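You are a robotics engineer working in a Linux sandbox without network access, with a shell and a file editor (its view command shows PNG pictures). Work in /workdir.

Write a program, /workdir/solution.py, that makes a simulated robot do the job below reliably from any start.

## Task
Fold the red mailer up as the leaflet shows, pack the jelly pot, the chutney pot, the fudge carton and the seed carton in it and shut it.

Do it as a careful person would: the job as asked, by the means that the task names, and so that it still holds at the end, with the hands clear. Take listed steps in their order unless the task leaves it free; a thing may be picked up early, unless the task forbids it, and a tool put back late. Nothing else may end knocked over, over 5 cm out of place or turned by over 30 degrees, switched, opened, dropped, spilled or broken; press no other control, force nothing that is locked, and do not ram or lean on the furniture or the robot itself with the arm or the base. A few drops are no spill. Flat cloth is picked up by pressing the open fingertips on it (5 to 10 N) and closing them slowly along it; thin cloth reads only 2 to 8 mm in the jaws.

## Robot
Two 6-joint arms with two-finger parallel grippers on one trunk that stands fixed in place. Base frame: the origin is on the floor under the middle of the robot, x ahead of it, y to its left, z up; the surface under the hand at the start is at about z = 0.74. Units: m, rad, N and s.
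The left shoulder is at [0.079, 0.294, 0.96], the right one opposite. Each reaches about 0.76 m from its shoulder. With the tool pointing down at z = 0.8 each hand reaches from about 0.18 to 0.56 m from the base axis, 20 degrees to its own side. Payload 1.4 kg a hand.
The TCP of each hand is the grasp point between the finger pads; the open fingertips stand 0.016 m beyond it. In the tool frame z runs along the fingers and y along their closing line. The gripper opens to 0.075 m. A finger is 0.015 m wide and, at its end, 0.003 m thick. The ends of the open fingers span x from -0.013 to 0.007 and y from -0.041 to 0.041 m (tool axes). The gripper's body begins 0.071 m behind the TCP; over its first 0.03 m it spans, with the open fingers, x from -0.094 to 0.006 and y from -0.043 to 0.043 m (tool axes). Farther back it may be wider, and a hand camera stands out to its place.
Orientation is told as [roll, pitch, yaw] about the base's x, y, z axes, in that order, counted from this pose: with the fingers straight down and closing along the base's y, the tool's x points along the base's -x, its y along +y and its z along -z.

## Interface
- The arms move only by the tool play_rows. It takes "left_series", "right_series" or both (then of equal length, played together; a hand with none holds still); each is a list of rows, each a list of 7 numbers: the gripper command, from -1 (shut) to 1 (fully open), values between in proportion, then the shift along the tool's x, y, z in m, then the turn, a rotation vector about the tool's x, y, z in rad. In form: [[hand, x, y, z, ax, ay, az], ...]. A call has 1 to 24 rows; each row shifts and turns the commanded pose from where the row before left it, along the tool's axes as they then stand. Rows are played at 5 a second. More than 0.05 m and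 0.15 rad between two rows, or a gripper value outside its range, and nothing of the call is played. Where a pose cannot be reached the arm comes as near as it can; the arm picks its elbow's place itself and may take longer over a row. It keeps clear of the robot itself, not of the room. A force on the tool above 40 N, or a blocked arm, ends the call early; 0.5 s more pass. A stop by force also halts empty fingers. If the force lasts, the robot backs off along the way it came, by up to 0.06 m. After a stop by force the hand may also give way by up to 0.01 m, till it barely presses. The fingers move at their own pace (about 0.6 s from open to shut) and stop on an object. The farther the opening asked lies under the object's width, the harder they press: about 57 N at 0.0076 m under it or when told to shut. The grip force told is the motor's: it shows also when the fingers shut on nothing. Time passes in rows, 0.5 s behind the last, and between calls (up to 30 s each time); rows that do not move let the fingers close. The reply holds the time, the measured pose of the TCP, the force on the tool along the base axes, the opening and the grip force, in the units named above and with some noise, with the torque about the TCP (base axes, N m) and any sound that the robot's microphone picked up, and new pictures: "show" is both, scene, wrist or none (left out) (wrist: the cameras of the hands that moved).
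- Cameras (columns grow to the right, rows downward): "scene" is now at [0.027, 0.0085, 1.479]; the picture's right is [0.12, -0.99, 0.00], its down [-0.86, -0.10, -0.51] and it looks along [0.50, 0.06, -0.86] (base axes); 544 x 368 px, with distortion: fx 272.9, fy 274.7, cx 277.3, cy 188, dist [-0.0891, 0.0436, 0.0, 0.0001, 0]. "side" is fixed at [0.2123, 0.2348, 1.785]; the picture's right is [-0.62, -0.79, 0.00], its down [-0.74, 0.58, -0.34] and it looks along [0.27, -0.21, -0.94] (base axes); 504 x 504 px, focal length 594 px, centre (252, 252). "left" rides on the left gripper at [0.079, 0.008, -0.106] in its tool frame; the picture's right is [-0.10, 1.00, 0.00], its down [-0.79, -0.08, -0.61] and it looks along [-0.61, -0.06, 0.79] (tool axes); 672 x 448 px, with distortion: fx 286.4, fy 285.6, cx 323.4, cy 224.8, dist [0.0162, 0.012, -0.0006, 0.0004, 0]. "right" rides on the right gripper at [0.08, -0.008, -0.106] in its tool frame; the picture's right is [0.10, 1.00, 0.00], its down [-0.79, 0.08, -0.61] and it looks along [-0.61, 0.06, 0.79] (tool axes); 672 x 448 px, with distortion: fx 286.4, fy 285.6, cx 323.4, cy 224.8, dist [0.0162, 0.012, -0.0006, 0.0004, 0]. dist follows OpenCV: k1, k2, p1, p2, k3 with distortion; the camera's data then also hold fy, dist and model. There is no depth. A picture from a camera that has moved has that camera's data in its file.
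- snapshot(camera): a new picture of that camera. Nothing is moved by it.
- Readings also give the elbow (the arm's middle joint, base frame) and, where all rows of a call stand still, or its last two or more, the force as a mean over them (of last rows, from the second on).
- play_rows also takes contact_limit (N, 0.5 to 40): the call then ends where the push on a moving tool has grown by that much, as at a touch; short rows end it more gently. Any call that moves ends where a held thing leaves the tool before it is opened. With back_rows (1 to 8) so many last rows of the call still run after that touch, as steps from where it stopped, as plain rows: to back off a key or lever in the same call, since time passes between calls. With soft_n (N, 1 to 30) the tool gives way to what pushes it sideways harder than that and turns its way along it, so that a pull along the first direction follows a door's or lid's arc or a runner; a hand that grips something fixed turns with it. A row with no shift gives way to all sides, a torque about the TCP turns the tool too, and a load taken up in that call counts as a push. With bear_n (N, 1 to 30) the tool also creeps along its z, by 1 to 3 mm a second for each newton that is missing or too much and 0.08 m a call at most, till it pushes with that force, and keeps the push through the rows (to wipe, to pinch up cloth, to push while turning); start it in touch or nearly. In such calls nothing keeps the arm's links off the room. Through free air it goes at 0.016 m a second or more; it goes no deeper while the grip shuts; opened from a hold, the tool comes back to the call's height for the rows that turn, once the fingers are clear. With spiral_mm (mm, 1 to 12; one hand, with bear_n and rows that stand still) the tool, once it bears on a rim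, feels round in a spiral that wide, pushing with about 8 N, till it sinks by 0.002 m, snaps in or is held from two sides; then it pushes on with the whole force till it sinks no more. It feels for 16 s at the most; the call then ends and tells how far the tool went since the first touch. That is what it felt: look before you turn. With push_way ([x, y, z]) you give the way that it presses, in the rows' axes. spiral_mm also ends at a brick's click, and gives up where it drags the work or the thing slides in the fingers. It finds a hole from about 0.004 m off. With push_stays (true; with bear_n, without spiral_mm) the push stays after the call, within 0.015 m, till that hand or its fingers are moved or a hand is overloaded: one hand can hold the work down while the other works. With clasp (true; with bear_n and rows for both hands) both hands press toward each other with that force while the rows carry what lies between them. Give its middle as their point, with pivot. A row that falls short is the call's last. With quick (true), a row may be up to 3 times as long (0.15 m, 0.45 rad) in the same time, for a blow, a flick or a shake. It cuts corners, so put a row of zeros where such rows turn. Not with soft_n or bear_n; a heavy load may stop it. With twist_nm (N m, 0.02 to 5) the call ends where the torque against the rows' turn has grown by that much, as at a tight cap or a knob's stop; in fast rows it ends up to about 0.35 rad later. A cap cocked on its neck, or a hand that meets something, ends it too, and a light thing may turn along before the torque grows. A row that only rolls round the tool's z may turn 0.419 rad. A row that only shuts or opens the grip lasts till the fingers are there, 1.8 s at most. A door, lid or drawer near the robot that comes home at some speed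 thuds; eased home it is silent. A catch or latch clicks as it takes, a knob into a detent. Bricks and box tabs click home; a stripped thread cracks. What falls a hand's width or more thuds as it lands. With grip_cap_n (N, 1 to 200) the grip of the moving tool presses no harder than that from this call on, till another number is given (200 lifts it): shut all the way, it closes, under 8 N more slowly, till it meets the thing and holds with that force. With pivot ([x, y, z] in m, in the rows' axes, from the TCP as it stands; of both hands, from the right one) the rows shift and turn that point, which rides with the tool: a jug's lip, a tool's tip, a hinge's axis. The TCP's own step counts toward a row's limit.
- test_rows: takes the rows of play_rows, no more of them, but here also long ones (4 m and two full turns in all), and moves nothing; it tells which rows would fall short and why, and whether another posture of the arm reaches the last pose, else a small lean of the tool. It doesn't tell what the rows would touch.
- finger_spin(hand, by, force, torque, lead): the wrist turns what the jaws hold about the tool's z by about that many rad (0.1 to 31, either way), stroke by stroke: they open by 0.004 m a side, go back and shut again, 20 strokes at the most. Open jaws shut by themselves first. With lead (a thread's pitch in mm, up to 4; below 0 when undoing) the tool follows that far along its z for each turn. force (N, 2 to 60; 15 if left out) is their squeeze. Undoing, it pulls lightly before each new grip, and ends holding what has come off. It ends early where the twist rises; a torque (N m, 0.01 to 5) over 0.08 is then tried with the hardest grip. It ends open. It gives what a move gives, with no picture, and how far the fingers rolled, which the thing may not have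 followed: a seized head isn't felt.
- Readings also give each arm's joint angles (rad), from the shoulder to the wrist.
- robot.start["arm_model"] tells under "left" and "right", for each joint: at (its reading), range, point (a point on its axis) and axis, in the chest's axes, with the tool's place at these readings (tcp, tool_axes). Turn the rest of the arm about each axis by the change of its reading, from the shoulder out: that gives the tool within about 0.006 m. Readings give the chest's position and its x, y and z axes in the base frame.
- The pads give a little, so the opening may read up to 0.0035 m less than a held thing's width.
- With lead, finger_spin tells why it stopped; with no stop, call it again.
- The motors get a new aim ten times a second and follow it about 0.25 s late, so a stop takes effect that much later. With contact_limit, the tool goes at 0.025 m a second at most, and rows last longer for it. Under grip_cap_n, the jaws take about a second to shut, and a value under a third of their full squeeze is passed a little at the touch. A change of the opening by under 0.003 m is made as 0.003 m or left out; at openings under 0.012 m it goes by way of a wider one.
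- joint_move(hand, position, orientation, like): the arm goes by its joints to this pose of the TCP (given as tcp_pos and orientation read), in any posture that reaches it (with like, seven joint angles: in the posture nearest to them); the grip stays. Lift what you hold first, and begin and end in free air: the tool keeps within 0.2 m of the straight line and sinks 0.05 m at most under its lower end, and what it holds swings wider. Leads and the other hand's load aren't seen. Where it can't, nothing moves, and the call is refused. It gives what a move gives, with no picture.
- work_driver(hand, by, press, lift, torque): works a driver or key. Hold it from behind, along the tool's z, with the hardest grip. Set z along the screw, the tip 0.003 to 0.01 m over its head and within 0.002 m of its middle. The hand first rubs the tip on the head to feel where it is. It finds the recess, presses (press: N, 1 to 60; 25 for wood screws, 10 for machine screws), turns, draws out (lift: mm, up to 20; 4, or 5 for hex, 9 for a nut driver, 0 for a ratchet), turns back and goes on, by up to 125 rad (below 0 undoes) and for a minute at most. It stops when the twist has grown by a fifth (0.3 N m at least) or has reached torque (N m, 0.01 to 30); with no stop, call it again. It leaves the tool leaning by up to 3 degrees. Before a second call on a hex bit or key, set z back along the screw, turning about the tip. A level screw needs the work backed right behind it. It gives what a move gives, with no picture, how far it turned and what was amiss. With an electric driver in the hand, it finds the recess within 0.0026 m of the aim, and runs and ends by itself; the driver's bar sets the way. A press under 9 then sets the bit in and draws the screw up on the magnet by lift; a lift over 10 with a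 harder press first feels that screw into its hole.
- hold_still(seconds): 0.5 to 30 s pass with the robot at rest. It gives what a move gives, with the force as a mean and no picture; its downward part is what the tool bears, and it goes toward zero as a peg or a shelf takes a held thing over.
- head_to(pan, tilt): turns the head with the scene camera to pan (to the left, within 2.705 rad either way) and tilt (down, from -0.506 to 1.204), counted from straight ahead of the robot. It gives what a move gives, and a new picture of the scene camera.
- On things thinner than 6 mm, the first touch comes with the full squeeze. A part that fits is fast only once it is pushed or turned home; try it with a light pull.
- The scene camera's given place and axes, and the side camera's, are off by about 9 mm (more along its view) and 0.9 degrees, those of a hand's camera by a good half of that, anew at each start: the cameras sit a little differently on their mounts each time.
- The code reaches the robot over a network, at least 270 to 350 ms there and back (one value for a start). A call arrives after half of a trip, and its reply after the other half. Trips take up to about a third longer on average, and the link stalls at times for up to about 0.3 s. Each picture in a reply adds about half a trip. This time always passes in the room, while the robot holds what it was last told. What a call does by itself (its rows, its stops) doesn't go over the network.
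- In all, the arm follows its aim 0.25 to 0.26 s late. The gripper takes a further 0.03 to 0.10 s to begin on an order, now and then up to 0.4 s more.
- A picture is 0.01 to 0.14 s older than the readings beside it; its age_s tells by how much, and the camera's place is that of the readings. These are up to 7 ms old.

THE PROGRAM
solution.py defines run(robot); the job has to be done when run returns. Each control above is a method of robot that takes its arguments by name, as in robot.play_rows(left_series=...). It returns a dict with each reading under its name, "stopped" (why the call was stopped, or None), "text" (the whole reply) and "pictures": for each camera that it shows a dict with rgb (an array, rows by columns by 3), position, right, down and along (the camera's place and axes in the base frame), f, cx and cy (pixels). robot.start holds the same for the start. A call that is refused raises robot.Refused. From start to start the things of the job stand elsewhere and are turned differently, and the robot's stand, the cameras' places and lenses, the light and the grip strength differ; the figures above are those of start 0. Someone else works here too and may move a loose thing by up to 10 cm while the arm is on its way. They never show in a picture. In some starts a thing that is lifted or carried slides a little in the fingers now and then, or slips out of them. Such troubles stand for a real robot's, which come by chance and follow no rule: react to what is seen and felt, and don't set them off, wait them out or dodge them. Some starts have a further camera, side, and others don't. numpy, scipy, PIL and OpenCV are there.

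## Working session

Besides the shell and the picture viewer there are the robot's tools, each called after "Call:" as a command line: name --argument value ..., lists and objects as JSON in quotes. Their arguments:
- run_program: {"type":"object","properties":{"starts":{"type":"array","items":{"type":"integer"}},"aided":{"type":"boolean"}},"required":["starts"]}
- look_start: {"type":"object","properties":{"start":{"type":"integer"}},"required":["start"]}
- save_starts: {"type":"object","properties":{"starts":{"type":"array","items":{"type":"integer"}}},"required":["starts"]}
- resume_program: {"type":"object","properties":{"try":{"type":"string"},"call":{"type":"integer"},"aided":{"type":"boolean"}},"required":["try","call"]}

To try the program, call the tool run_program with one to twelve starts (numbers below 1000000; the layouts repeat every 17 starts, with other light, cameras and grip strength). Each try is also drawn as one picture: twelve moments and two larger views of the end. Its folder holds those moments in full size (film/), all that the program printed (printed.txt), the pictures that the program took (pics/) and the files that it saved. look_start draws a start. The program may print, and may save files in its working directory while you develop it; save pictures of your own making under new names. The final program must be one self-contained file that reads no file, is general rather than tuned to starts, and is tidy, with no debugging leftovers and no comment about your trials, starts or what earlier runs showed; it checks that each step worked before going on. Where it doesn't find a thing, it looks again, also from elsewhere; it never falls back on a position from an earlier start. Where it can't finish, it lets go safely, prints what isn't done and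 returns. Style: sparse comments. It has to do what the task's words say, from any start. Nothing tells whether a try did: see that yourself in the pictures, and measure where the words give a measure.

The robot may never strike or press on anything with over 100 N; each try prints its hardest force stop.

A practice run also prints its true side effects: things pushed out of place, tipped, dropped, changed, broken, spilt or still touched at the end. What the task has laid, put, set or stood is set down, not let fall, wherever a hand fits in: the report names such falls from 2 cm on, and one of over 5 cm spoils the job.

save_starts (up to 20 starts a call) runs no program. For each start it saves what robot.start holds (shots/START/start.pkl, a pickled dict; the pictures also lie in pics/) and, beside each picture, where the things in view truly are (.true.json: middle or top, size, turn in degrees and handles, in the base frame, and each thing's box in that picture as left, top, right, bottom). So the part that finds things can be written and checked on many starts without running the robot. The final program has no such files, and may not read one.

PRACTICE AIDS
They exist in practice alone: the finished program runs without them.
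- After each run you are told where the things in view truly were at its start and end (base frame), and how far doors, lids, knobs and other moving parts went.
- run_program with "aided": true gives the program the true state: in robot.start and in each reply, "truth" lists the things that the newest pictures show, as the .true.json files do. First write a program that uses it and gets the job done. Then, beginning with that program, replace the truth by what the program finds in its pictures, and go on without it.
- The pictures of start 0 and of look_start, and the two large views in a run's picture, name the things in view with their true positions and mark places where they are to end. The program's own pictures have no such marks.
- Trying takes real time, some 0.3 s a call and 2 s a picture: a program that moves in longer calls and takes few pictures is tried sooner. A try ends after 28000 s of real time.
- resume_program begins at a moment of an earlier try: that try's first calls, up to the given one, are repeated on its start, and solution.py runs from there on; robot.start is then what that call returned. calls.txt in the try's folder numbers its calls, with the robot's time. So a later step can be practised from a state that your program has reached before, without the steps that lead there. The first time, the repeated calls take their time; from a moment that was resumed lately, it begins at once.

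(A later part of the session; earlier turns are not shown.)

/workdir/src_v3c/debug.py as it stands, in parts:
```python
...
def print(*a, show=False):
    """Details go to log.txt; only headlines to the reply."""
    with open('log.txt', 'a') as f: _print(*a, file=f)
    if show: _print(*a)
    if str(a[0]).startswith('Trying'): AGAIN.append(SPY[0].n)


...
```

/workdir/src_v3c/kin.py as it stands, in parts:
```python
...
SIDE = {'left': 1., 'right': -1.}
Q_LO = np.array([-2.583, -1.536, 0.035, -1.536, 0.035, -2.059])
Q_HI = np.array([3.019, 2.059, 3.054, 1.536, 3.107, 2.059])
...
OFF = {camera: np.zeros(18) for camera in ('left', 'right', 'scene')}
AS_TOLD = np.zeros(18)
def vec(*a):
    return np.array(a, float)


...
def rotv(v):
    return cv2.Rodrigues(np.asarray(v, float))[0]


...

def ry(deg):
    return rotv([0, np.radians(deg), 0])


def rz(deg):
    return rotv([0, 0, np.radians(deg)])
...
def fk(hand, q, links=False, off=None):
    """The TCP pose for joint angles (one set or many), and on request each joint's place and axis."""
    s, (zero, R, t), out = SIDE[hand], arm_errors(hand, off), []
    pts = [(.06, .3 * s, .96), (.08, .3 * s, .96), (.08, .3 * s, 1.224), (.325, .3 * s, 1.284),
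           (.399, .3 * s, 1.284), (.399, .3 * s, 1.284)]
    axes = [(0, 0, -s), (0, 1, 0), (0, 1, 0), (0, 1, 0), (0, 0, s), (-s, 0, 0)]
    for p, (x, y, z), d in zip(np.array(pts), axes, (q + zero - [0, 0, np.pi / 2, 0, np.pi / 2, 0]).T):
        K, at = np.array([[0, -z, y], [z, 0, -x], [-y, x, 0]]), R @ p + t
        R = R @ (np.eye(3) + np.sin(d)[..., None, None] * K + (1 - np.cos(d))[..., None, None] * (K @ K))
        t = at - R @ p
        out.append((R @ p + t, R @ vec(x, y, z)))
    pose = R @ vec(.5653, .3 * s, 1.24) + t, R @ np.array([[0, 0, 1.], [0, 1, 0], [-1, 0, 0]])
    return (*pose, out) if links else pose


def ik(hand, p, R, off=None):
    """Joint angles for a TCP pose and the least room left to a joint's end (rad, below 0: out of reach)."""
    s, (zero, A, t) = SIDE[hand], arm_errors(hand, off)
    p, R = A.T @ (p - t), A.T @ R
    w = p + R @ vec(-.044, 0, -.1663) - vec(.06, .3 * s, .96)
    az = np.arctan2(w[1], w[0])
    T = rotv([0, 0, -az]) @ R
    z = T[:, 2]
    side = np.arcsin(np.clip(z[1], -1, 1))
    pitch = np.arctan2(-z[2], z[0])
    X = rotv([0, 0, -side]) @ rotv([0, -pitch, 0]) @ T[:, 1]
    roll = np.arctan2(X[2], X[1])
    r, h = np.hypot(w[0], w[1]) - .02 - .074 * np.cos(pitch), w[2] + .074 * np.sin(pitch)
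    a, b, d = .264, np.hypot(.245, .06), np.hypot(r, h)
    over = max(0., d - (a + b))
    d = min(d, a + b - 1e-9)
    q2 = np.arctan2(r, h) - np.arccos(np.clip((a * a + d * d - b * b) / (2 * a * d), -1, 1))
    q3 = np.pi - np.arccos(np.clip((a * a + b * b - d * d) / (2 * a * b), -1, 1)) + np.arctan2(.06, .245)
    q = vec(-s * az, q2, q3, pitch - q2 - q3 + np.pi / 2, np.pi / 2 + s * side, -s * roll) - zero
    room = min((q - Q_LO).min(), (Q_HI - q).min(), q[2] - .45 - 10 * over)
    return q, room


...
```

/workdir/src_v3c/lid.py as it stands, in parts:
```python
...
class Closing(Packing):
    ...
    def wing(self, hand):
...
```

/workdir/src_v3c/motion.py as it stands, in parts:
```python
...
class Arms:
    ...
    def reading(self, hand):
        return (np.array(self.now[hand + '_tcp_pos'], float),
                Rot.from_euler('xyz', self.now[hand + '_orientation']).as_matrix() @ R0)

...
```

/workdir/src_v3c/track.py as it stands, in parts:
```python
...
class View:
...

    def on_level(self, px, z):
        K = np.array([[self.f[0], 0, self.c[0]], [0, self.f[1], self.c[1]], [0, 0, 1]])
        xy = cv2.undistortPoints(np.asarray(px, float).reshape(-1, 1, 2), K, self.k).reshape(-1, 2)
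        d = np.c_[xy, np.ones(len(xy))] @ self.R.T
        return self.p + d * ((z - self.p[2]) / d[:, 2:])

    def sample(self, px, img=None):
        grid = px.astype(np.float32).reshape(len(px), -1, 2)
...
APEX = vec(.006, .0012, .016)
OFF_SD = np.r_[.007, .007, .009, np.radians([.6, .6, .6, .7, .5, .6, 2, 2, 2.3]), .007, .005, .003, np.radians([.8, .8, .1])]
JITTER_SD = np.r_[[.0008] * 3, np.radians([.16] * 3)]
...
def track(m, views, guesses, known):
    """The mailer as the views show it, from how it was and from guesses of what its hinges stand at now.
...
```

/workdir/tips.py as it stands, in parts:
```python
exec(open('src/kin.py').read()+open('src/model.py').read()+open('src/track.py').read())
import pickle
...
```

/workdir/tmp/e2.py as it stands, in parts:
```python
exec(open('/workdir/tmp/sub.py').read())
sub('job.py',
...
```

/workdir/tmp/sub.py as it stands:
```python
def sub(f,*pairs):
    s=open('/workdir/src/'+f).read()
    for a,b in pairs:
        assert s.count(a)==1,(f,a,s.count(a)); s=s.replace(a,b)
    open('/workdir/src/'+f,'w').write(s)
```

```bash
cd /workdir && cat src/walls.py; cat tmp/sag.py tmp/fk1.py
```

```text
def side_of(hand):
    """With the lid away from the robot: the sign of u on this hand's side, and that side's letter."""
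    return (-1, 'L') if hand == 'left' else (1, 'R')


def slant(s, lean, forward):
    """Fingers that come from the mailer's side s and from its front, by these angles."""
    return -s * U * np.tan(np.radians(lean)) + V * np.tan(np.radians(forward)) - UP


def from_behind(stroke, angle):
    """A stroke from the last of its stages on that is well short of a flap at this angle."""
    return stroke[max(0, sum(stage[0] < angle - 32 for stage in stroke) - 1):]


# A stroke at an ear: its angle, and the slant of the fingers there.
BACK_EAR_OUT = ((-25, 48, 0), (5, 48, 0), (30, 48, 10), (60, 48, 25), (80, 48, 40), (95, 48, 45))
BACK_EAR_IN = ((20, 45, 35), (45, 40, 32), (70, 35, 28), (90, 30, 28), (112, 25, 28), (133, 20, 28), (152, 20, 28))
FRONT_EAR = ((-45, 30, 15), (-20, 30, 15), (0, 30, 15), (22, 30, 12), (45, 30, 8), (68, 28, 5), (90, 25, 3), (112, 22, 0), (133, 20, 0), (152, 20, 0))


HOME = vec(.405, 0, TABLE)


class Walls(Folding):
    """Turns the ears in and rolls the side walls over them, with the lid away from the robot."""

    def pinch(self, hand, part, tip, along, camera, force=6, gap=.045):
        """Takes hold of an upright part from above and presses the mailer down by it."""
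        if self.holds.get(OTHER[hand]) in ('front', 'ear'):
            self.aside(OTHER[hand])
        self.approach(hand, lambda: (*self.pose(tip + UP * .05, along, camera), gap))
        a, at = self.arms, self.pose(tip, along, camera)
        a.move(hand, self.pose(tip + UP * .045, along, camera))
        a.settle(hand)
        a.move(hand, at, step=.02)
        self.holds[hand] = part
        a.move(hand, *[(*at, g) for g in (.012, .012, 0, 0, 0)], self.finger(hand, tip, along, camera, -UP * force))
        say(self, 'pinch', [hand])  #D
        self.check_hold(hand)

    def check_hold(self, hand):
        if not .0008 < self.arms.opening(hand) < .013:
            raise Mishap(f'the {hand} hand has no hold')

    def hold_front(self, hand):
        s, _ = side_of(hand)
        if self.holds.get(hand) != 'front':
            u, z, lean, gap = (.048, .04, 45, .03) if self.packed else (.055, .027, 33, .045)
            self.pinch(hand, 'front', vec(s * u, -.0605, z), slant(s, lean, 0), s * U, 6.5, gap)
            self.look(dict(front=89))

    def hold_ear(self, hand):
        """Takes a back ear and stands the back wall upright by it; a leaning wall's ear would block the side wall."""
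        s, letter = side_of(hand)

        def grip(back):
            tip, _ = self.on_panel('bear' + letter, (s * .136, .087, CARD / 2), back=back, **{'bear' + letter: 90})
            return tip, rx(back - 90) @ slant(s, 0, 49), -V

        if self.holds.get(hand) != 'ear':
            self.aside(OTHER[hand])
            self.pinch(hand, 'ear', *grip(min(self.box.ang['back'], 82)), force=0)
            self.arms.move(hand, self.finger(hand, *grip(91.5), -UP * 10), step=.01, turn=.06)
            say(self, 'ear held', [hand])  #D
            self.look(dict(back=90))
        if self.box.ang['back'] + self.box.ang['lid'] > 87:
            self.lean_lid(OTHER[hand])

    def hold_side(self, hand):
        if self.holds.get(hand) != 'side':
            self.pinch(hand, 'side', vec(side_of(hand)[0] * .0995, -.01, .032), slant(0, 0, 28), -V, force=8)
            self.look()

    def turn(self):
        """Takes the mailer by its front wall and turns its lid away from the robot."""
        a, hand = self.arms, 'left' if cd(self.box.yaw) > 0 else 'right'
        s, _ = side_of(hand)
        tip, turn, way = vec(0, -.061, .027), (slant(s, 18, 0), s * U), []
        self.aside()
        self.pinch(hand, 'front', tip, *turn, force=0)
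        m = self.box
        for f in np.linspace(0, 1, 9):
            self.box = m.moved(*(HOME - m.o)[:2] * f ** 3, f * wrap(-90 - m.yaw, 180))
            way.append(self.pose(tip + UP * .002, *turn))
        try:
            a.move(hand, *way, self.pose(tip, *turn), turn=.08)
        finally:
            closing = a.pose(hand)[1] @ way[0][1].T
            yaw = m.yaw + np.degrees(np.arctan2(closing[1, 0], closing[0, 0]))
            self.box = Mailer((*(a.point(hand) - rz(yaw) @ tip)[:2], TABLE), yaw, m.ang)
        say(self, 'turned', [hand])  #D
        self.aside()

    def face_robot(self, within=.02, **angles):
        self.until(lambda: np.linalg.norm((self.box.o - HOME)[:2] * (1, .6)) < within and abs(wrap(self.box.yaw + 90, 180)) < 400 * within,
                   self.turn, 'the mailer does not come into place', angles)

    def ear(self, hand, name, camera, stroke, seconds):
        a, (s, _), t = self.arms, side_of(hand), 1 if name[0] == 'b' else -1
        self.hold_front(OTHER[hand])
        stages = [(angle, slant(s, lean, forward), camera) for angle, lean, forward in from_behind(stroke, self.box.ang[name])]

        def beside(stage, r, z):
            return self.at_flap(hand, name, (s * (.1 + r), t * (.059 + z)), *stage)

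        self.travel(hand, beside(stages[0], .08, .05))
        a.move(hand, beside(stages[0], .075, .025), beside(stages[0], .035, .025))
        a.settle(hand)
        self.bend(hand, name, (s * .135, t * .084), 1.7, stages[1:], seconds)
        last = next(stage for stage in stages if stage[0] > stages[-1][0] / 2 - 22)
        p, R, _ = beside(last, .075, .06)
        a.move(hand, beside(last, .06, .035), (p, R), (p + self.box.R @ vec(s * .035, 0, .01), R), step=.02)

    def ears(self):
        self.face_robot(front=86, back=77)
        for hand in ('right', 'left'):
            s, letter = side_of(hand)
            for name, least, camera, stroke, seconds in (('bear' + letter, 36, -V, BACK_EAR_OUT, 2), ('bear' + letter, 76, s * U, BACK_EAR_IN, 5),
                                                         ('fear' + letter, 76, s * U, FRONT_EAR, 5)):
                self.fold(name, least, lambda: self.ear(hand, name, camera, stroke, seconds), {name: .57 * stroke[-1][0]})

    def lean_lid(self, hand):
        """Leans the lid back, out of the way of the side flaps and the hands."""
        a, (s, _) = self.arms, side_of(hand)

        def at(angle, r=.14):
            return self.finger(hand, vec(s * .002, .0575 + r * sd(angle), .06 + r * cd(angle)), slant(s, 17, 47), -V)

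        self.travel(hand, at(-32, .16))
        a.move(hand, *[at(x) for x in (-16, 0, 19, 38)], step=.02)
        self.wait(3)
        say(self, 'leant')  #D
        a.move(hand, at(20), at(0), at(-25, .16), step=.025)
        self.look(dict(lid=-14))
        if self.box.ang['back'] + self.box.ang['lid'] > 87:
            raise Mishap('the lid does not lean back')

    def tipped(self, pose, out, angle):
        """A holding hand's pose with the mailer's side `out` raised by that angle."""
        m = self.box
        turn, pivot = rotv(m.R @ np.cross(out, UP) * np.radians(angle)), m.world(-out * .16)
        return pivot + turn @ (pose[0] - pivot) + UP * .004, turn @ pose[1]

    def bent(self, letter):
        return max(0, self.box.ang['top' + letter] + self.box.ang['inner' + letter])

    def inner_finger(self, hand, tip, tilt, gap, force=0 * U, forward=28):
        return self.pushing(hand, self.pad(side_of(hand)[0] * U, -V, tip, tilt, gap, forward, -1), tip, force)

    def raise_side(self, hand):
        """Stands a side flap up. The holding hand tips the mailer a little, so that a finger gets under the flap."""
        a, holder, (s, letter) = self.arms, OTHER[hand], side_of(hand)
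        out, bent = s * U, self.bent(letter)

        def low(u, z=.011):
            return self.inner_finger(hand, out * u + UP * z, 48, 0, forward=10)

        self.travel(hand, low(.25, .04))
        a.move(hand, low(.245))
        a.settle(hand)
        if self.box.ang['outer' + letter] < 18:
            down, level = a.aim[holder], a.pose(holder)
            a.move(holder, level, *[self.tipped(level, out, 5.5)] * 2, step=.01)
            say(self, 'tipped')  #D
            try:
                a.move(hand, low(.205), step=.012)
            finally:
                a.move(holder, level, down, step=.01)
            say(self, 'down')  #D
            self.look({'outer' + letter: 7})
        a.move(hand, *[self.inner_finger(hand, behind(out, .103, .1 - bent / 4000, x * (1 + bent / 270), .005), 48 - x / 20, x / 90 * .04,
                                         1.3 * (UP * cd(x) - out * sd(x)), 10 + x / 5) for x in range(15, 91, 15)], step=.012)
        self.look({'outer' + letter: 85, **({} if bent > 15 else {'top' + letter: 8, 'inner' + letter: 7})})
        say(self, 'upright', [hand])  #D

    def raise_side_again(self, hand):
        """Stands up a side wall that has sprung open."""
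        s, letter = side_of(hand)

        def at(angle, r=.05, force=0.):
            tip = behind(s * U, .103, r, angle, .003)
            return self.pushing(hand, self.pad(s * U, -V, tip, min(55, 69 - .45 * angle), OPEN, 10 + angle / 5), tip, force * (UP * cd(angle) - s * U * sd(angle)))

        start = min(self.box.ang['outer' + letter], 50) - 10
        p, R, gap = at(start)
        self.travel(hand, (p - R[:, 2] * .07, R, gap))
        self.arms.move(hand, *[at(start + f * (90 - start), force=3.5 * f) for f in np.linspace(0, 1, 5)], step=.012)
        self.look({'outer' + letter: 90})
        say(self, 'upright', [hand])  #D

    def roll_side(self, hand):
        """Rolls the inner wall over with one finger and squeezes it against the outer wall. True if the two met."""
        a, (s, letter) = self.arms, side_of(hand)
        out, bent = s * U, self.bent(letter)

        def rolled(bend, tilt, gap, push):
            tip = (out * (.103 - .0068 * sd(bend / 2) - .038 * sd(bend) + .003 * cd(bend))
                   + UP * (.0597 + .0068 * cd(bend / 2) + .038 * cd(bend) + .003 * sd(bend)))
            return self.inner_finger(hand, tip, tilt, gap, -push * UP * sd(bend) - out * max(push * cd(bend), 3.5 * (bent > 50)))

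        def astride(z, tilt, gap, force=0 * U):
            tip = out * .1045 + UP * z
            return self.pushing(hand, self.pad(out, -V, tip, tilt, gap, 28), tip, force)

        a.move(hand, *[rolled(*x) for x in ((22, 42, .055, 3), (45, 40, .06, 3), (68, 35, .06, 3), (90, 30, .058, 3),
                                            (112, 18, .049, 4), (135, 6, .04, 6)) if x[0] > min(bent - 25, 80)], step=.008)
        say(self, 'rolled', [hand])  #D
        for down in (3, 6, 9):
            a.move(hand, astride(.024, 0, .032, -UP * down), *[astride(.016, 0, .028, -UP * down)] * 2, step=.006)
            say(self, 'deep', [hand])  #D
            u, _, z = self.box.local(a.point(hand))
            if z < .018 and s * u < .11:
                break
        else:
            raise Mishap('the inner wall does not go down')
        self.holds[hand] = 'side'
        for tilt, gap in ((0, .028), (4, .022), (9, .016), (9, .011), (4, 0), (0, 0)):
            a.move(hand, *[astride(.013, tilt, gap)] * 2)
            say(self, f'{tilt} {gap}', [hand])  #D
        p, R = a.pose(hand)
        with suppress(Mishap):
            a.move(hand, *[(*loaded(hand, p, R, p, self.box.R @ unit(slant(0, 0, 18)) * 22), 0)] * 3, step=.008, grip_cap_n=10)
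        self.wait(2)
        say(self, 'dragged', [hand])  #D
        squeezed = .005 < a.opening(hand) < .012
        self.let_go(hand, .075)
        return squeezed

    def seat(self, hand):
        """Presses the tabs home. True if the wall's top bore the push."""
        s, _ = side_of(hand)
        self.press(hand, vec(s * .0955, -.008, .0625), slant(0, 0, 8), s * U, force=21)
        self.wait(1)
        say(self, 'seated', [hand])  #D
        height = self.box.local(self.arms.point(hand))[2]
        self.let_go(hand, .1 - height)
        return height > .05

    def side_wall(self, hand, hold):
        a, (_, letter) = self.arms, side_of(hand)
        clicks, presses, names = a.clicks, [], [panel + letter for panel in ('outer', 'top', 'inner')]
        shut, sprung = dict(zip(names, (90, 82, 98))), dict(zip(names, (58, 38, 66)))

        def stands():
            return a.clicks > clicks or (names[1] in self.known and self.box.ang[names[0]] > 74)

        def roll():
            hold(OTHER[hand])
            if not stands():
                if names[1] in self.known:
                    del self.known[names[1]], self.known[names[2]]
                    self.look(sprung)
                (self.raise_side if self.bent(letter) < 60 else self.raise_side_again)(hand)
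                if self.box.ang[names[0]] < 72 or abs(self.box.local(a.point(hand))[0]) > .143:
                    raise Mishap('the side flap has not come up')
                squeezed = self.roll_side(hand)
                self.look(shut, sprung)
                if squeezed and self.box.ang[names[0]] > 74:
                    self.known.update(zip(names[1:], (86, 94)))
                say(self, 'let go', [hand])  #D
            if stands():
                presses.append(self.seat(hand))

        self.until(lambda: stands() and (a.clicks > clicks or sum(presses) > 1), roll, 'a side wall does not lock', shut, sprung, tries=5)
        self.known.update(zip(names, (89.6, 86, 94)), **dict.fromkeys(('front', 'back', 'fear' + letter, 'bear' + letter), 89.4))

    def side_walls(self):
        self.side_wall('left', self.hold_ear)
        self.side_wall('right', self.hold_side)
import os,sys
os.environ['SRC']='kin model track scene motion plan job goods'
exec(open('/workdir/dev.py').read())
MODE=sys.argv[1]
N=7
for c in OFF: OFF[c]=np.zeros(18+N)
AS_TOLD=np.zeros(18+N)
_fk=fk
def arm_errors(hand, off):
    off = OFF[hand] if off is None else off
    foot, R = vec(.06, .3 * SIDE[hand], .96), rotv(off[15:18]+(off is not AS_TOLD)*MEAN[15:18]*(SIDE[hand],1,1))
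    return off[6:12], R, foot - R @ foot + off[12:15]
def fk(hand,q,links=False,off=None):
    o=(OFF[hand] if off is None else off); k=o[18:]+(off is not AS_TOLD)*MEAN[18:]; q=np.array(q,float); t=(q+o[6:12]).T
    ph=t[1]+t[2]-np.pi/2; ps=ph+t[3]; A,B,C=np.sin(t[1]),np.cos(ph-.24),np.cos(ps)*(.4+.6*np.sin(t[4]))
    z=0*A
    d=np.array([z,k[0]*A+k[1]*B+k[2]*C,k[3]*B+k[4]*C,k[5]*C,k[6]*np.sin(ps)*np.cos(t[4]),z]).T
    return _fk(hand,q+d,links,off)
src=open('/workdir/src/track.py').read()
i=src.index('def fit('); j=src.index('def top_view')
exec(src[i:j].replace('18',str(18+N)))
base=OFF_SD.copy(); MEAN=np.zeros(18+N); MEAN[15:]=np.radians(eval(os.environ.get('MEAN','[0]*10')))
if MODE=='old': OFF_SD=np.r_[base,[1e-6]*N]
elif MODE=='free': OFF_SD=np.r_[base,np.radians([1,1,1,1,1,1,1])]; OFF_SD[15:17]=np.radians(.1)
elif MODE=='both': OFF_SD=np.r_[base,np.radians([1,1,1,1,1,1,1])]
elif MODE=='fixed': OFF_SD=np.r_[base,[1e-6]*N]; OFF_SD[15:17]=np.radians(float(os.environ['TILT']))
elif MODE=='notilt': OFF_SD=np.r_[base,[1e-6]*N]; OFF_SD[15:17]=np.radians(.1)
rows=[];bias=[]
for run in sys.argv[2:]:
    reset(); L=load(run); n1=next(e['n'] for e in L if e['state'] and e['state'].get('mark')=='room')
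    for e in L:
        if e['state']: e['state']['off']=None
    V=[v for e in L[1:] if e['n']<n1 and e['call']=='snapshot' for v in views_of(e)]
    m=find_blank(V[0]); tips={h:fingertips([v for v in V if v.name==h]) for h in SIDE}; tips={h:t for h,t in tips.items() if t is not None}
    f=fit(m,V,dict(x=.03,y=.03,yaw=4),(48,32,20,12,6,3),tips)
    J=np.array([v.jitter for v in V if v.name in SIDE])
    t=next(t for t in L[0]['r']['truth'] if t['name']=='red mailer'); dy=wrap(f.yaw-t['yaw'],180); G=(rz(dy),f.o-rz(dy)@vec(*t['centre'][:2],TABLE))
    T={};b=[]
    for k,e in enumerate(L):
        for t in e['r'].get('truth') or []: T[t['name']]=t
        if e['call']!='snapshot' or not e['state'] or e['n']<n1: continue
        cam=list(e['r']['pictures'])[0]
        if cam=='scene': continue
        v=views_of(e)[0]; p,R=arms_of(e).pose(cam); g=p+R@GRASP
        for name,(seen,yaw) in e['state']['job']['goods'].items():
            tr=G[0]@np.array(T[name]['centre'])+G[1]
            if np.linalg.norm((g-tr)[:2])<.025 and g[2]<.84 and T[name]['tilt']<5:
                miss,at,_=match_good(v,name,vec(*tr[:2],TABLE)); h=unit(np.r_[np.cross(R[:,1],UP)[:2],0]); h*=np.sign(h@-R[:,0])
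                b.append(((at-tr)@h*1e3,(at-tr)@np.cross(UP,h)*1e3*SIDE[cam],miss))
    bias+=b
    print(run,f'share {f.share:.3f} jit {np.sqrt((J[:,:3]**2).mean())*1e3:.2f} {np.degrees(np.sqrt((J[:,3:]**2).mean())):.3f} gauge',np.round(G[1][:2]*1e3),round(dy,1),'bias',np.round(np.array(b)[:,0]))
    rows+=[OFF['left']+MEAN,OFF['right']*np.r_[[1]*15,-1,1,1,[1]*N]+MEAN]
A=np.array(rows)*np.r_[[1e3]*3,[57.3]*9,[1e3]*3,[57.3]*(3+N)]
print(MODE,'mean',np.round(A.mean(0),2)[6:].tolist()); print(' sd  ',np.round(A.std(0),2)[6:].tolist()); print('bias',np.mean(bias,0),np.std(bias,0))
exec(open('/workdir/tmp/st.py').read())
import re
def in_fork(self, hand):
    a = self.arms
    front, rear = sorted((self.box.local(a.point(hand, TIP + (.005, y * a.opening(hand), 0))) for y in (-.5, .5)), key=lambda p: p[1])
    def seen_from(point, tip):
        _, v, z = tip - point
        return np.degrees(np.arctan2(-v, z) + CARD / 2 / np.hypot(v, z)), np.hypot(v, z)
    lid, _ = seen_from(self.on_panel('lid', (0, .1172, CARD / 2))[0], rear)
    both, r = seen_from(self.on_panel('lid', (0, .232, CARD / 2), lid=lid)[0], front)
    return lid, (both - lid) % 360, r, front
for run in sys.argv[1:]:
    print(run)
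    for l in open(f'/workdir/runs/{run}/log.txt'):
        m=re.match(r'#(\d+) fork',l)
        if m:
            j=job_at(run,int(m[1])); L,T,r,f=in_fork(j,'right')
            print(m[1],f"L {L:.0f} T {T:.0f} r {r*1e3:.0f} front {np.round(f*1e3)} g{j.arms.opening('right')*1e3:.0f} | true {j.T['red mailer lid']['now']:.0f} {j.T['red mailer tuck flap']['now']:.0f}")
```

```bash
cd /workdir && cat tmp/sub.py && cat > tmp/e1.py <<'EOF'
exec(open('/workdir/tmp/sub.py').read())
sub('src/kin.py',
('''def ry(deg):
    return rotv([0, np.radians(deg), 0])


''',''),
('''def arm_errors(hand, off):
    """The true joint angles less their readings, and the turn and shift of the whole arm."""
    off = OFF[hand] if off is None else off
    foot, R = vec(.06, .3 * SIDE[hand], .96), rotv(off[15:])
    return off[6:12], R, foot - R @ foot + off[12:15]
''','''def sag(q):
    """How far the arm's weight bends each joint beyond its reading."""
    _, q2, q3, q4, q5, _ = q.T
    fore = q2 + q3 - np.pi / 2
    a, b, c = np.sin(q2), np.cos(fore - .24), np.cos(fore + q4) * (.4 + .6 * np.sin(q5))
    return np.radians([0 * a, .44 * a + .38 * b - .15 * c, .22 * b + .68 * c, .14 * c, .55 * np.sin(fore + q4) * np.cos(q5), 0 * a]).T


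def arm_errors(hand, off):
    """The joints' zeros, whether the arm sags, and the turn and shift of the whole arm."""
    off, soft = OFF[hand] if off is None else off, off is not AS_TOLD
    foot, R = vec(.06, .3 * SIDE[hand], .96), rotv(off[15:] + soft * np.radians([.1 * SIDE[hand], -.95, 0]))
    return off[6:12], soft, R, foot - R @ foot + off[12:15]
'''),
('''    s, (zero, R, t), out = SIDE[hand], arm_errors(hand, off), []
''','''    s, (zero, soft, R, t), out = SIDE[hand], arm_errors(hand, off), []
    q = q + zero + soft * sag(q + zero)
'''),
('(q + zero - [0, 0, np.pi / 2, 0, np.pi / 2, 0]).T','(q - [0, 0, np.pi / 2, 0, np.pi / 2, 0]).T'),
('s, (zero, A, t) = SIDE[hand]','s, (zero, soft, A, t) = SIDE[hand]'),
('''np.pi / 2 + s * side, -s * roll) - zero
''','''np.pi / 2 + s * side, -s * roll)
    q = q - soft * sag(q - sag(q)) - zero
'''))
sub('src/track.py',('np.radians([.8, .8, .1])','np.radians([.15, .15, .1])'),
('''    def on_level(self, px, z):
        K = np.array([[self.f[0], 0, self.c[0]], [0, self.f[1], self.c[1]], [0, 0, 1]])
        xy = cv2.undistortPoints(np.asarray(px, float).reshape(-1, 1, 2), K, self.k).reshape(-1, 2)
        d = np.c_[xy, np.ones(len(xy))] @ self.R.T
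        return self.p + d * ((z - self.p[2]) / d[:, 2:])

''',''))
EOF
python3 tmp/e1.py; grep -n "on_level\|ry(" src/*.py; cat dev.py; cat tmp/st.py; cat tmp/mock.py
```

```text
def sub(f,*pairs):
    s=open('/workdir/src/'+f).read()
    for a,b in pairs:
        assert s.count(a)==1,(f,a,s.count(a)); s=s.replace(a,b)
    open('/workdir/src/'+f,'w').write(s)
src/goods.py:100:    def carry(self, name, way, place, high):
src/goods.py:140:                        self.carry(name, way, lambda: place, .03)
src/kin.py:42:def ry(deg):
src/pack.py:30:            self.carry(name, ways[0], place, .085)
src/track.py:76:    def on_level(self, px, z):
import pickle, sys, time, types, os
for _f in os.environ.get('SRC','kin model track scene motion plan').split():
    exec(open(f'/workdir/src/{_f}.py').read())
np.set_printoptions(precision=3,suppress=True,linewidth=200)
def unpickle(f):
    out=[]
    with open(f,'rb') as f:
        while f.peek(1): out.append(pickle.load(f))
    return out
def load(run):
    out=unpickle(f'/workdir/runs/{run}/log.pkl'); now={}
    st={d['n']:d for d in unpickle(f'/workdir/runs/{run}/state.pkl')} if os.path.exists(f'/workdir/runs/{run}/state.pkl') else {}
    for e in out:
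        now={**now,**e['r']}
        for k in ('pictures','truth','heard'): now[k]=e['r'].get(k)
        e['r']=now; e['state']=st.get(e['n'])
    return out
def arms_of(e):
    a=Arms(types.SimpleNamespace(start=e['r']))
    if e.get('state'): a.lead=e['state']['arms'][2]
    return a
def views_of(e):
    a=arms_of(e); out=[View(c,p,a) for c,p in (e['r'].get('pictures') or {}).items()]
    for v in out: v.n=e['n']
    return out
AB={'front wall':'front','back wall':'back','lid':'lid','tuck flap':'tuck'}
for a,n in(('right','R'),('left','L')):
    AB.update({f'{a} front ear':'fear'+n,f'{a} back ear':'bear'+n,f'{a} outer wall':'outer'+n,f'{a} wall top':'top'+n,f'{a} inner wall':'inner'+n,f'{a} lid wing':'wing'+n})
def truth(T,old=None):
    ang=dict(old.ang) if old else {}; m=old
    for t in T or []:
        if t['name']=='red mailer': m=Mailer(vec(*t['centre'][:2],.74),t['yaw'])
        elif 'now' in t: ang[AB[t['name'][11:]]]=t['now']
    return Mailer(m.o,m.yaw,ang)
def reset():
    for o in OFF.values(): o[:]=0
def draw(v,m,sc=1):
    im=cv2.resize(v.rgb,None,fx=sc,fy=sc,interpolation=cv2.INTER_CUBIC)
    F=frames(m.ang); eye=m.local(v.p)
    for c in cv2.findContours(v.blind.astype(np.uint8),cv2.RETR_LIST,cv2.CHAIN_APPROX_NONE)[0]: cv2.polylines(im,[(c*sc).astype(np.int32)],True,(0,120,255),1)
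    for p in visible_edges(v,m,ALL)[2]:
        if np.abs(p).max()<2000: cv2.circle(im,tuple(((p+.5)*sc).astype(int)),1,(255,255,0),-1)
    if getattr(v,'edges',None) and 'miss' in v.edges:
        for p,r in zip(v.edges['px'],v.edges['miss']): cv2.circle(im,tuple(((p+.5)*sc).astype(int)),1,(0,255,0) if abs(r)<1.5 else (255,0,255),-1)
    return im
def tile(ims,cols,out='/workdir/tmp/a.png'):
    h=max(i.shape[0] for i in ims);w=max(i.shape[1] for i in ims)
    W=np.zeros((h*((len(ims)+cols-1)//cols),w*cols,3),np.uint8)
    for k,i in enumerate(ims): W[k//cols*h:k//cols*h+i.shape[0],k%cols*w:k%cols*w+i.shape[1]]=i
    cv2.imwrite(out,W[...,::-1])
import os
os.environ['SRC']='kin model track scene motion plan job goods drag fold walls pack lid'
exec(open('/workdir/dev.py').read())
def say(*a,**k): pass
def unplain(v):
    if isinstance(v, tuple) and v and isinstance(v[0], str) and v[0] in ('Mailer', 'Table'):
        o = object.__new__(globals()[v[0]]); o.__dict__.update(v[1]); return o
    return v
_logs={}
def job_at(run,n,cls=None):
    if run not in _logs: _logs[run]=load(run)
    e=[e for e in _logs[run] if e['n']==n][-1]; d=e['state']
    for c in OFF: OFF[c][:]=d['off'][c]
    j=(cls or LAST)(types.SimpleNamespace(start=e['r']))
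    j.arms.aim,j.arms.sent,j.arms.lead,j.arms.gap=d['arms']
    for k,v in d['job'].items(): setattr(j,k,unplain(v))
    j.T=d['T']
    return j
LAST=[globals()[n] for n in ('Folding','Walls','Packing','Closing') if n in globals()][-1]
# kinematic dry run: mock.py RUN N FROMSTAGE
exec(open('/workdir/tmp/st.py').read())
import traceback
class Fake:
    Refused=RuntimeError
    def __init__(s,r): s.r=dict(r); s.r['stopped']=None; s.r['text']=''; s.r['heard']=None; s.start=s.r; s.n=0; s.t=0; s.job=None; s.worst={}; s.T={}; s.hold=None; s.watch=os.environ.get('W')
    def play_rows(s,**kw):
        s.n+=1; r=dict(s.r); n=0
        for h in SIDE:
            rows=kw.get(h+'_series')
            if not rows: continue
            n=len(rows); assert 1<=n<=24
            p=np.array(r[h+'_tcp_pos']); R=Rot.from_euler('xyz',r[h+'_orientation']).as_matrix()@R0
            for row in rows:
                assert np.linalg.norm(row[1:4])<=.05 and np.linalg.norm(row[4:])<=.15 and np.isfinite(row).all()
                p=p+R@row[1:4]; R=R@rotv(row[4:]); q,room=ik(h,p,R,off=AS_TOLD)
                if room<.03: s.flag('reach',h,room,np.degrees(q).round())
                o=OTHER[h]; gap=(row[0]+1)/2*OPEN
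                g=Space(h,gap,[TRUNK]+arm_solids(o,s.job.arms.joints(o),r[o+'_finger_gap'])).gaps(q[None])[0]
                if g.min()<.002: s.flag('self',h,g.min(),g.argmin())
                if s.job.box and s.watch:
                    sol=panel_solids(s.job.box); nm=list(sol); sp=Space(h,gap,list(sol.values())); sp.points=sp.points[sp.points[:,2]<-.05]; sp.radii=sp.radii[-len(sp.points)-12:]
                    g=sp.gaps(q[None])[0]
                    if g.min()<.003: s.flag('body '+nm[g.argmin()],h,g.min(),'')
            r[h+'_tcp_pos']=p; r[h+'_orientation']=Rot.from_matrix(R@R0).as_euler('xyz'); r[h+'_finger_gap']=max(gap,s.hold or .002)
        s.t+=n*.2+.9; r['t']=s.t; s.r=r; return r
    def flag(s,kind,h,v,more):
        st=[f.name for f in traceback.extract_stack() if f.name not in('<module>','<lambda>','play','move','flag','play_rows','until','fold')]
        k=(kind,h,'/'.join(st[-3:]))
        if v<s.worst.get(k,(9,))[0]: s.worst[k]=(v,more)
    def hold_still(s,seconds): s.n+=1; s.t+=seconds+.4; return s.r
class M(Closing):
    def pushing(s,hand,pose,tip,force): return pose
    def look(s,*g):
        s.robot.n+=3; s.robot.t+=2.5; s.box=Mailer(s.box.o,s.box.yaw,{**s.box.ang,**(g[0] if g else {})})
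    def view(s,c): return None
    def find_goods(s,*w): s.goods={k:v for k,v in s.all_goods.items() if k not in s.packed}; return True
    def check_tray(s,hand,name): s.packed[name]=vec(0,0)
    def roll_side(s,h): super().roll_side(h); return True
    def seat(s,h): super().seat(h); return True
    def prise(s): super().prise(); return True
    def take(s,name,hand,heading,tilt,size): s.robot.hold=size; return super().take(name,hand,heading,tilt,size)
    def set_down(s,name,hand,tilt,size,at,heading,high): super().set_down(name,hand,tilt,size,at,heading,high); s.robot.hold=None; s.all_goods[name]=(at,heading)
_p=print
def print(*a,**k):
    if not(a and str(a[0]).endswith(('pot','carton'))): _p(*a,**k)
def match_good(view,name,near,reach=0): return 0,near,J.all_goods[name][1]
def mock(run,n,first,change=None):
    global J
    j0=job_at(run,n); f=Fake(j0.arms.now); J=j=M(f); f.job=j
    for k in ('box','table','goods','packed'): setattr(j,k,getattr(j0,k))
    j.packed={}; j.known=j0.known; j.all_goods=dict(j.goods); L,R='left','right'
    if change: change(j)
    steps=[('ends', j.end_walls), ('ears', j.ears),('sides', j.side_walls),('pack', j.pack_all), ('flaps', j.fold_lid_flaps), ('shut', j.shut_lid),('aside',j.aside)]
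    for name,fn in steps[[s[0] for s in steps].index(first):]:
        t0=time.time(); fn(); print(name,f.n,f'{f.t:.0f}s cpu {time.time()-t0:.0f}',end=' | ')
    print()
    for k,v in f.worst.items(): print('  ',k,f'{v[0]:.3f}',v[1])
if len(sys.argv)>1: mock(sys.argv[1],int(sys.argv[2]),sys.argv[3])Traceback (most recent call last):
  File "/workdir/tmp/e1.py", line 2, in <module>
    sub('src/kin.py',
    ~~~^^^^^^^^^^^^^^
    ('''def ry(deg):
    ^^^^^^^^^^^^^^^^
    ...<31 lines>...
        q = q - soft * sag(q - sag(q)) - zero
        ^^^^^^^^^^^^^^^^^^^^^^^^^^^^^^^^^^^^^
    '''))
    ^^^^^
  File "<string>", line 2, in sub
FileNotFoundError: [Errno 2] No such file or directory: '/workdir/src/src/kin.py'
```

```bash
cd /workdir && sed -i "s#sub('src/#sub('#" tmp/e1.py && python3 tmp/e1.py && cat > tmp/t.py <<'EOF'
exec(open('/workdir/dev.py').read())
rng=np.random.default_rng(0); w=0
for h in SIDE:
    OFF[h][:]=rng.normal(0,OFF_SD)
    for i in range(300):
        q=rng.uniform(Q_LO*.6+.3,Q_HI*.5); q[2]=max(q[2],.7)
        p,R=fk(h,q); q2,room=ik(h,p,R)
        p2,R2=fk(h,q2); 
        if room>.05: w=max(w,np.linalg.norm(p2-p))
print(w)
Q=rng.uniform(0,1,(5,6)); print(np.abs(fk('left',Q)[0]-[fk('left',q)[0] for q in Q]).max())
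t=time.time()
for i in range(1000): ik('left',p,R)
print(time.time()-t)
EOF
python3 tmp/t.py
```

```text
2.9650568508336885e-06
0.0
0.07872748374938965
```

```bash
cd /workdir && for s in 0 2 3 12 10; do echo == $s; grep -E "^#[0-9]+ (fork|over|out|press [0-9])" runs/066_start$s/log.txt | cut -c1-150; done
```

```text
== 0
#721 fork (0, 85, 2.5, 0, 0.016) r[ 21  56 178] F[-0.9  0.4 -4.4] g53 | M[-1 -1  1] y-1 t0 | back=91 lid=-5 tuck=95
#722 fork (0, 100, 4.5, 0, 0.016) r[ 22  54 166] F[-0.7  0.5 -5.3] g53 | M[-1 -1  1] y-1 t0 | lid=-3 tuck=112
#723 fork (0, 112, 6.5, 0, 0.016) r[ 26  51 149] F[ 0.3  0.1 -3.3] g53 | M[-1 -1  1] y-1 t0 | lid=-10 tuck=72
#724 fork (0, 112, 6.5) r[ 25  52 149] F[ 0.4 -1.3 -3. ] g46 | M[-1 -1  1] y-1 t0 | 
#725 fork (15, 112, 5, 1) r[ 26  30 146] F[ 0.  -1.8 -2.3] g46 | M[-1 -2  1] y-1 t0 | lid=2 tuck=70
#727 fork (32, 112, 4, 1.5) r[ 23   7 141] F[-1.3  0.  -5.1] g36 | M[-1 -8  1] y-3 t0 | lid=16 tuck=47
#728 fork (48, 112, 3, 2) r[ 22  -9 130] F[-3.8  3.3 -9.2] g36 | M[-2 -8  1] y-3 t0 | lid=27
#729 fork (60, 112, 2.5, 2) r[ 16 -18 116] F[ -4.2   5.6 -10.5] g40 | M[-6 -6  1] y-3 t0 | lid=36 tuck=50
#730 fork (70, 110, 2, 2.2) r[ 16 -20 103] F[ -5.1   6.5 -10.7] g42 | M[-6 -6  1] y-3 t0 | lid=42 tuck=53
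#731 fork (78, 103, 2, 2.5) r[ 16 -25  90] F[ -4.8   6.5 -10.4] g46 | M[-6 -6  1] y-3 t0 | lid=50 tuck=58
#733 over l[-61 -19  73] F[ 0.9 -1.2 -0.7] g0 r[ 39 -30  72] F[-0.  -0.2  0.4] g45 | M[31  0  1] y-1 t0 | lid=80 tuck=-23
#734 out l[-54 -22  75] F[-0.6 -0.6 -0.8] g0 r[ 78 -83 118] F[ 3.9 -5.4  6.6] g45 | M[41 -3  1] y-0 t0 | lid=76 tuck=-13
#735 press 4 l[-54 -24  66] F[ 0.2 -0.  -3. ] g0 | M[42 -2  1] y1 t0 | lid=82 tuck=-26
#736 press 5 l[-51 -22  65] F[ 1.7  1.1 -7.1] g0 | M[45  0  1] y1 t0 | tuck=-24
#737 press 10 l[-52 -22  63] F[  1.5   0.9 -12.1] g0 | M[45  0  1] y1 t0 | 
== 2
#713 fork (0, 85, 2.5, 0, 0.016) r[ 22  55 179] F[-0.1 -0.1 -1.9] g53 | M[ 0 -2  1] y-1 t0 | lid=-5 tuck=96
#714 fork (0, 100, 4.5, 0, 0.016) r[ 22  53 170] F[-0.7  0.5 -4.6] g53 | M[ 0 -2  1] y-1 t0 | lid=-3 tuck=108
#715 fork (0, 112, 6.5, 0, 0.016) r[ 24  50 154] F[ 0.   0.4 -4.2] g53 | M[ 0 -2  1] y-1 t0 | back=91 tuck=125
#716 fork (0, 112, 6.5) r[ 23  45 152] F[ 0.5 -0.2 -3.6] g36 | M[ 0 -2  1] y-1 t0 | tuck=131
#717 fork (15, 112, 5, 1) r[ 24  21 147] F[ 0.4 -0.6 -2.6] g36 | M[ 0 -2  1] y-1 t0 | lid=11 tuck=127
#718 fork (32, 112, 4, 1.5) r[ 22   3 138] F[-1.   0.3 -4.6] g36 | M[ 0 -2  1] y-1 t0 | lid=23
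#719 fork (48, 112, 3, 2) r[ 22 -12 122] F[-1.6  1.2 -5.6] g37 | M[ 0 -2  1] y-1 t0 | lid=36 tuck=126
#720 fork (60, 112, 2.5, 2) r[ 22 -22 102] F[-1.7  1.6 -5. ] g41 | M[ 0 -2  1] y-1 t0 | lid=48
#721 fork (70, 110, 2, 2.2) r[ 21 -28  84] F[-0.1 -0.  -2.2] g43 | M[ 0 -2  1] y-1 t0 | lid=61 tuck=123
#722 fork (78, 103, 2, 2.5) r[ 22 -31  72] F[-0.7  0.6 -3.3] g44 | M[ 0 -1  1] y-1 t0 | lid=69 tuck=121
#723 over l[-48 -10  88] F[ 0.2 -1.  -3.3] g0 r[ 22 -31  72] F[-1.2  1.4 -4.5] g46 | M[ 0 -1  1] y-1 t0 | lid=70
#724 out l[-48  -9  88] F[ 0.2 -1.  -3.5] g0 r[ 67 -76 121] F[-0.9  0.6 -0.8] g46 | M[ 2 -2  1] y0 t0 | tuck=102
#725 press 4 l[-54 -20  67] F[ 0.3 -0.5 -2.7] g0 | M[ 2 -2  1] y0 t0 | lid=87 tuck=93
#726 press 5 l[-54 -20  61] F[ 1.5  0.2 -5.3] g0 | M[ 2 -2  1] y0 t0 | lid=91 tuck=88
#727 press 10 l[-55 -20  60] F[  1.4   0.2 -10.2] g0 | M[ 2 -2  1] y0 t0 | 
== 3
#729 fork (0, 85, 2.5, 0, 0.016) r[ 20  51 178] F[ 0.6  0.2 -1.1] g53 | M[-1 -1  1] y0 t0 | back=91 lid=-4 tuck=94
#730 fork (0, 100, 4.5, 0, 0.016) r[ 21  49 167] F[ 0.3  0.5 -2.9] g53 | M[-1 -1  1] y0 t0 | lid=-3 tuck=107
#731 fork (0, 112, 6.5, 0, 0.016) r[ 24  45 149] F[ 1.1  0.4 -1.8] g53 | M[-1 -1  1] y0 t0 | lid=-7 tuck=109
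#732 fork (0, 112, 6.5) r[ 27  46 143] F[ 0.4 -1.1 -0.7] g47 | M[-1 -1  2] y0 t0 | tuck=73 innerL=88
#733 fork (15, 112, 5, 1) r[ 29  19 141] F[-0.8 -0.6 -1.9] g47 | M[  3 -15   1] y-1 t0 | lid=0
#734 fork (32, 112, 4, 1.5) r[ 29   1 135] F[-1.  -1.3 -1.9] g47 | M[  3 -16   1] y0 t0 | lid=12
#735 fork (48, 112, 3, 2) r[ 27 -10 127] F[-4.   2.4 -8. ] g47 | M[  3 -16   1] y0 t0 | lid=22
#736 fork (60, 112, 2.5, 2) r[ 21  -9 122] F[ -5.8   5.2 -11.1] g47 | M[ -3 -11   1] y-1 t0 | lid=27 tuck=78
#737 fork (70, 110, 2, 2.2) r[ 13 -15 108] F[-4.1  4.6 -9.6] g47 | M[-10  -1   1] y-1 t0 | lid=39 tuck=71
#738 fork (78, 103, 2, 2.5) r[ 10 -20  98] F[ -4.7   6.4 -11. ] g47 | M[-13   2   1] y-1 t0 | lid=47 tuck=68
#739 over l[-84  24  93] F[ 12.1  -0.1 -12.1] g0 r[ 29 -16  91] F[ -7.4   6.8 -12.4] g48 | M[ 9 13  1] y-4 t0 | lid=52 tuck=63 wingL=98
#740 out l[-58 -21  74] F[ 1.6 -0.2 -2. ] g0 r[ 76 -73 130] F[-3.4  5.8 -3. ] g46 | M[ 53 -69   6] y-5 t4 | lid=27 tuck=81 wingL=96
#741 press 4 l[-61 -31  56] F[ 1.7  0.8 -2.5] g0 | M[ 53 -69   6] y-5 t4 | 
#742 press 5 l[-65 -36  43] F[ 1.3  0.6 -1.9] g0 | M[ 53 -69   6] y-5 t4 | 
#743 press 10 l[-82 -56  24] F[ 1.7  0.9 -3.3] g0 | M[ 53 -70   6] y-5 t4 | 
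== 12
#716 fork (0, 85, 2.5, 0, 0.016) r[ 21  53 179] F[-0.7  0.5 -3.1] g55 | M[ 0 -2  1] y-1 t0 | lid=-3 tuck=96
#717 fork (0, 100, 4.5, 0, 0.016) r[ 22  52 165] F[ 0.1  0.3 -3.3] g55 | M[ 0 -2  1] y-1 t0 | back=91 lid=-1 tuck=116
#718 fork (0, 112, 6.5, 0, 0.016) r[ 27  46 146] F[ 0.1  0.6 -2.7] g51 | M[ 0 -1  1] y-1 t0 | lid=-7 tuck=110
#719 fork (0, 112, 6.5) r[ 26  46 145] F[-0.1 -0.4 -3. ] g50 | M[ 0 -1  1] y-1 t0 | tuck=111
#720 fork (15, 112, 5, 1) r[ 28  24 141] F[ 0.3 -1.7 -0.5] g50 | M[ 2 -5  1] y-1 t0 | lid=3 tuck=110
#721 fork (32, 112, 4, 1.5) r[ 27   6 133] F[-1.1 -1.7 -2.1] g50 | M[ 1 -7  1] y-1 t0 | lid=14
#722 fork (48, 112, 3, 2) r[ 26  -6 123] F[-2.6 -0.8 -4.8] g50 | M[ 1 -7  1] y-2 t0 | lid=25
#723 fork (60, 112, 2.5, 2) r[ 21 -10 114] F[-3.6  1.2 -7.2] g50 | M[-4 -2  1] y-3 t0 | lid=33
#724 fork (70, 110, 2, 2.2) r[ 16 -12 104] F[-2.3  0.3 -6.7] g50 | M[-7  3  1] y-4 t0 | lid=41
#725 fork (78, 103, 2, 2.5) r[ 13 -15  94] F[-1.5 -0.5 -6.3] g50 | M[-9  6  1] y-5 t0 | lid=47
#726 over l[-67   4 103] F[ 13.3   4.9 -18.2] g0 r[45 -2 87] F[-6.5 -1.6 -8.6] g51 | M[28 26  1] y-10 t0 | lid=53 tuck=105
#727 out l[-54 -28  72] F[-0.1  0.3 -0.6] g0 r[ 82 -57 129] F[ 0.2 -1.1  0.2] g50 | M[ 67 -21  18] y-12 t16 | lid=30 tuck=113 wingL=87
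#728 press 4 l[-58 -31  58] F[-0.4 -0.2  0.3] g0 | M[ 68 -23  17] y-12 t15 | 
#729 press 5 l[-61 -33  45] F[ 0.7  0.4 -2. ] g0 | M[ 71 -29  16] y-12 t12 | lid=33
#730 press 10 l[-80 -53  24] F[ 0.7  0.2 -1.3] g0 | M[ 71 -29  16] y-12 t12 | 
== 10
#747 fork (0, 85, 2.5, 0, 0.016) r[ 23  52 180] F[-0.4  0.3 -2.1] g55 | M[-1 -1  1] y-0 t0 | back=91 lid=-4 tuck=92
#748 fork (0, 100, 4.5, 0, 0.016) r[ 24  50 167] F[ 0.2  0.3 -2.4] g55 | M[-1 -1  1] y-0 t0 | lid=-1 tuck=108
#749 fork (0, 112, 6.5, 0, 0.016) r[ 25  47 159] F[-0.5  1.1 -5.6] g51 | M[-1 -1  1] y-0 t0 | lid=1 tuck=116
#750 fork (0, 112, 6.5) r[ 24  40 159] F[-0.9  1.2 -7.3] g36 | M[-1 -1  1] y-0 t0 | 
#751 fork (15, 112, 5, 1) r[ 23  20 154] F[-0.2  0.2 -4.3] g36 | M[-1 -1  1] y-0 t0 | lid=13
#752 fork (32, 112, 4, 1.5) r[ 22   1 144] F[-2.1  1.8 -6.9] g36 | M[-1 -1  1] y-0 t0 | lid=23
#753 fork (48, 112, 3, 2) r[ 23 -21 120] F[-2.2  2.8 -6.7] g38 | M[-1  1  1] y1 t0 | lid=43 tuck=110
#754 fork (60, 112, 2.5, 2) r[ 23 -29  98] F[-1.8  3.1 -5.6] g38 | M[-2  5  1] y2 t0 | lid=58 tuck=106
#755 fork (70, 110, 2, 2.2) r[ 21 -31  82] F[-1.8  2.4 -4.7] g42 | M[-4  9  1] y3 t0 | lid=68 tuck=103
#756 fork (78, 103, 2, 2.5) r[ 20 -29  78] F[-3.   4.  -6.8] g45 | M[-4  9  1] y3 t0 | tuck=106
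#757 over l[-45  -7  90] F[-0.4 -1.1 -3.7] g0 r[ 20 -29  78] F[-2.9  4.  -6.9] g45 | M[-4  9  1] y3 t0 | lid=70
#758 out l[-45  -8  89] F[-0.5 -1.1 -3.5] g0 r[ 68 -77 128] F[-3.7  5.5 -5. ] g45 | M[-3  9  1] y3 t0 | tuck=101
#759 press 4 l[-53 -21  67] F[-0.1 -0.4 -3. ] g0 | M[-3  9  1] y3 t0 | lid=88 tuck=92
#760 press 5 l[-53 -22  61] F[ 1.1  0.5 -5.6] g0 | M[-3  9  1] y3 t0 | lid=91 tuck=88
#761 press 10 l[-54 -22  60] F[  1.    0.3 -10.4] g0 | M[-3  9  1] y3 t0 | 
```

```bash
cd /workdir && cat > tmp/t.py <<'EOF'
import re,glob,numpy as np
for run in sorted(glob.glob('/workdir/runs/06[3-6]_start*')):
    cur=[]
    for l in open(run+'/log.txt'):
        m=re.match(r'#(\d+) wing([RL]) (-?\d+) \[.*?\] \w\[.*?\] F\[(.*?)\].*\| (.*)$',l)
        if m:
            F=np.array(m[4].split(),float); a=np.radians(float(m[3])); s=1 if m[2]=='R' else -1
            n=np.array([-s*np.sin(a),-np.cos(a),0])
            t=re.search(r'wing'+m[2]+r'=(-?\d+)',m[5])
            cur.append(f"{m[3]}:{F@n:.1f}({t[1] if t else ''})")
        elif cur and ' held' in l: print(run[-11:],' '.join(cur)); cur=[]
EOF
python3 tmp/t.py
```

```text
/065_start6 0:0.2(2) 25:3.0(24) 50:3.6(44) 75:3.6(75) 100:4.9(103) 125:4.7(127) 152:1.1(159) 152:1.3()
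/065_start6 0:0.3(3) 25:2.6(25) 50:3.0(45) 75:2.6(73) 100:2.7(111) 125:2.8(134) 152:1.0(158) 152:2.4()
/066_start0 0:0.3(5) 25:2.5(20) 50:2.7(40) 75:3.6(63) 100:2.9(102) 125:3.9(128) 152:2.5(158) 152:2.1()
/066_start0 0:0.1(5) 25:2.3(28) 50:2.6(43) 75:2.7(69) 100:4.1(97) 125:4.7(123) 152:3.7(153) 152:3.8(155)
066_start10 0:0.0(3) 25:2.8(19) 50:3.4(42) 75:4.3(63) 100:4.6(106) 125:4.5(132) 152:2.2(160) 152:2.3()
066_start10 0:-0.3() 25:2.9(17) 50:3.5(44) 75:4.9(64) 100:4.7(111) 125:3.7(141) 152:2.8(169) 152:2.8()
066_start10 0:0.0(100) 25:0.4() 50:0.0() 75:0.1() 100:0.9(102) 125:0.6(126) 152:0.5(156) 152:1.0(158)
066_start10 0:-0.1(100) 25:0.4() 50:0.0() 75:0.6() 100:1.0(105) 125:1.3(128) 152:2.4(153) 152:1.9(156)
066_start12 0:0.0(2) 25:2.6(24) 50:3.0(43) 75:3.1(70) 100:2.8(102) 125:4.3(127) 152:1.8(156) 152:1.4()
066_start12 0:0.2(3) 25:2.7(25) 50:3.0(44) 75:3.7(69) 100:5.1(102) 125:4.7(130) 152:0.9(158) 152:0.4()
066_start13 0:0.0(4) 25:2.6(20) 50:2.7(39) 75:3.2(70) 100:4.0(99) 125:5.1(127) 152:3.8(154) 152:4.2()
066_start13 0:0.2(4) 25:2.6(23) 50:2.4(40) 75:3.4(63) 100:4.0(102) 125:2.5(131) 152:1.0(159) 152:0.6()
066_start15 0:0.6(4) 25:2.6(24) 50:3.3(41) 75:4.3(65) 100:3.7(100) 125:2.2(131) 152:-0.9(156) 152:-1.9()
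066_start15 0:0.2(2) 25:2.6(23) 50:2.8(44) 75:3.4(68) 100:1.3(110) 125:1.2(135) 152:-0.6(160) 152:-0.5()
/066_start2 0:0.1(3) 25:2.3(24) 50:2.6(42) 75:3.8(61) 100:3.8(100) 125:3.2(134) 152:0.9(158) 152:1.5()
/066_start2 0:0.6(4) 25:2.7(22) 50:2.7(42) 75:3.0(66) 100:1.9(104) 125:2.2(131) 152:1.5(157) 152:0.1()
/066_start3 0:0.1(2) 25:2.7(21) 50:3.4(40) 75:3.7(75) 100:3.6(105) 125:4.5(129) 152:2.8(156) 152:2.8()
/066_start3 0:0.1(3) 25:2.4(21) 50:2.4(40) 75:2.3(71) 100:3.0(103) 125:1.7(132) 152:2.2(164) 152:2.2()
```

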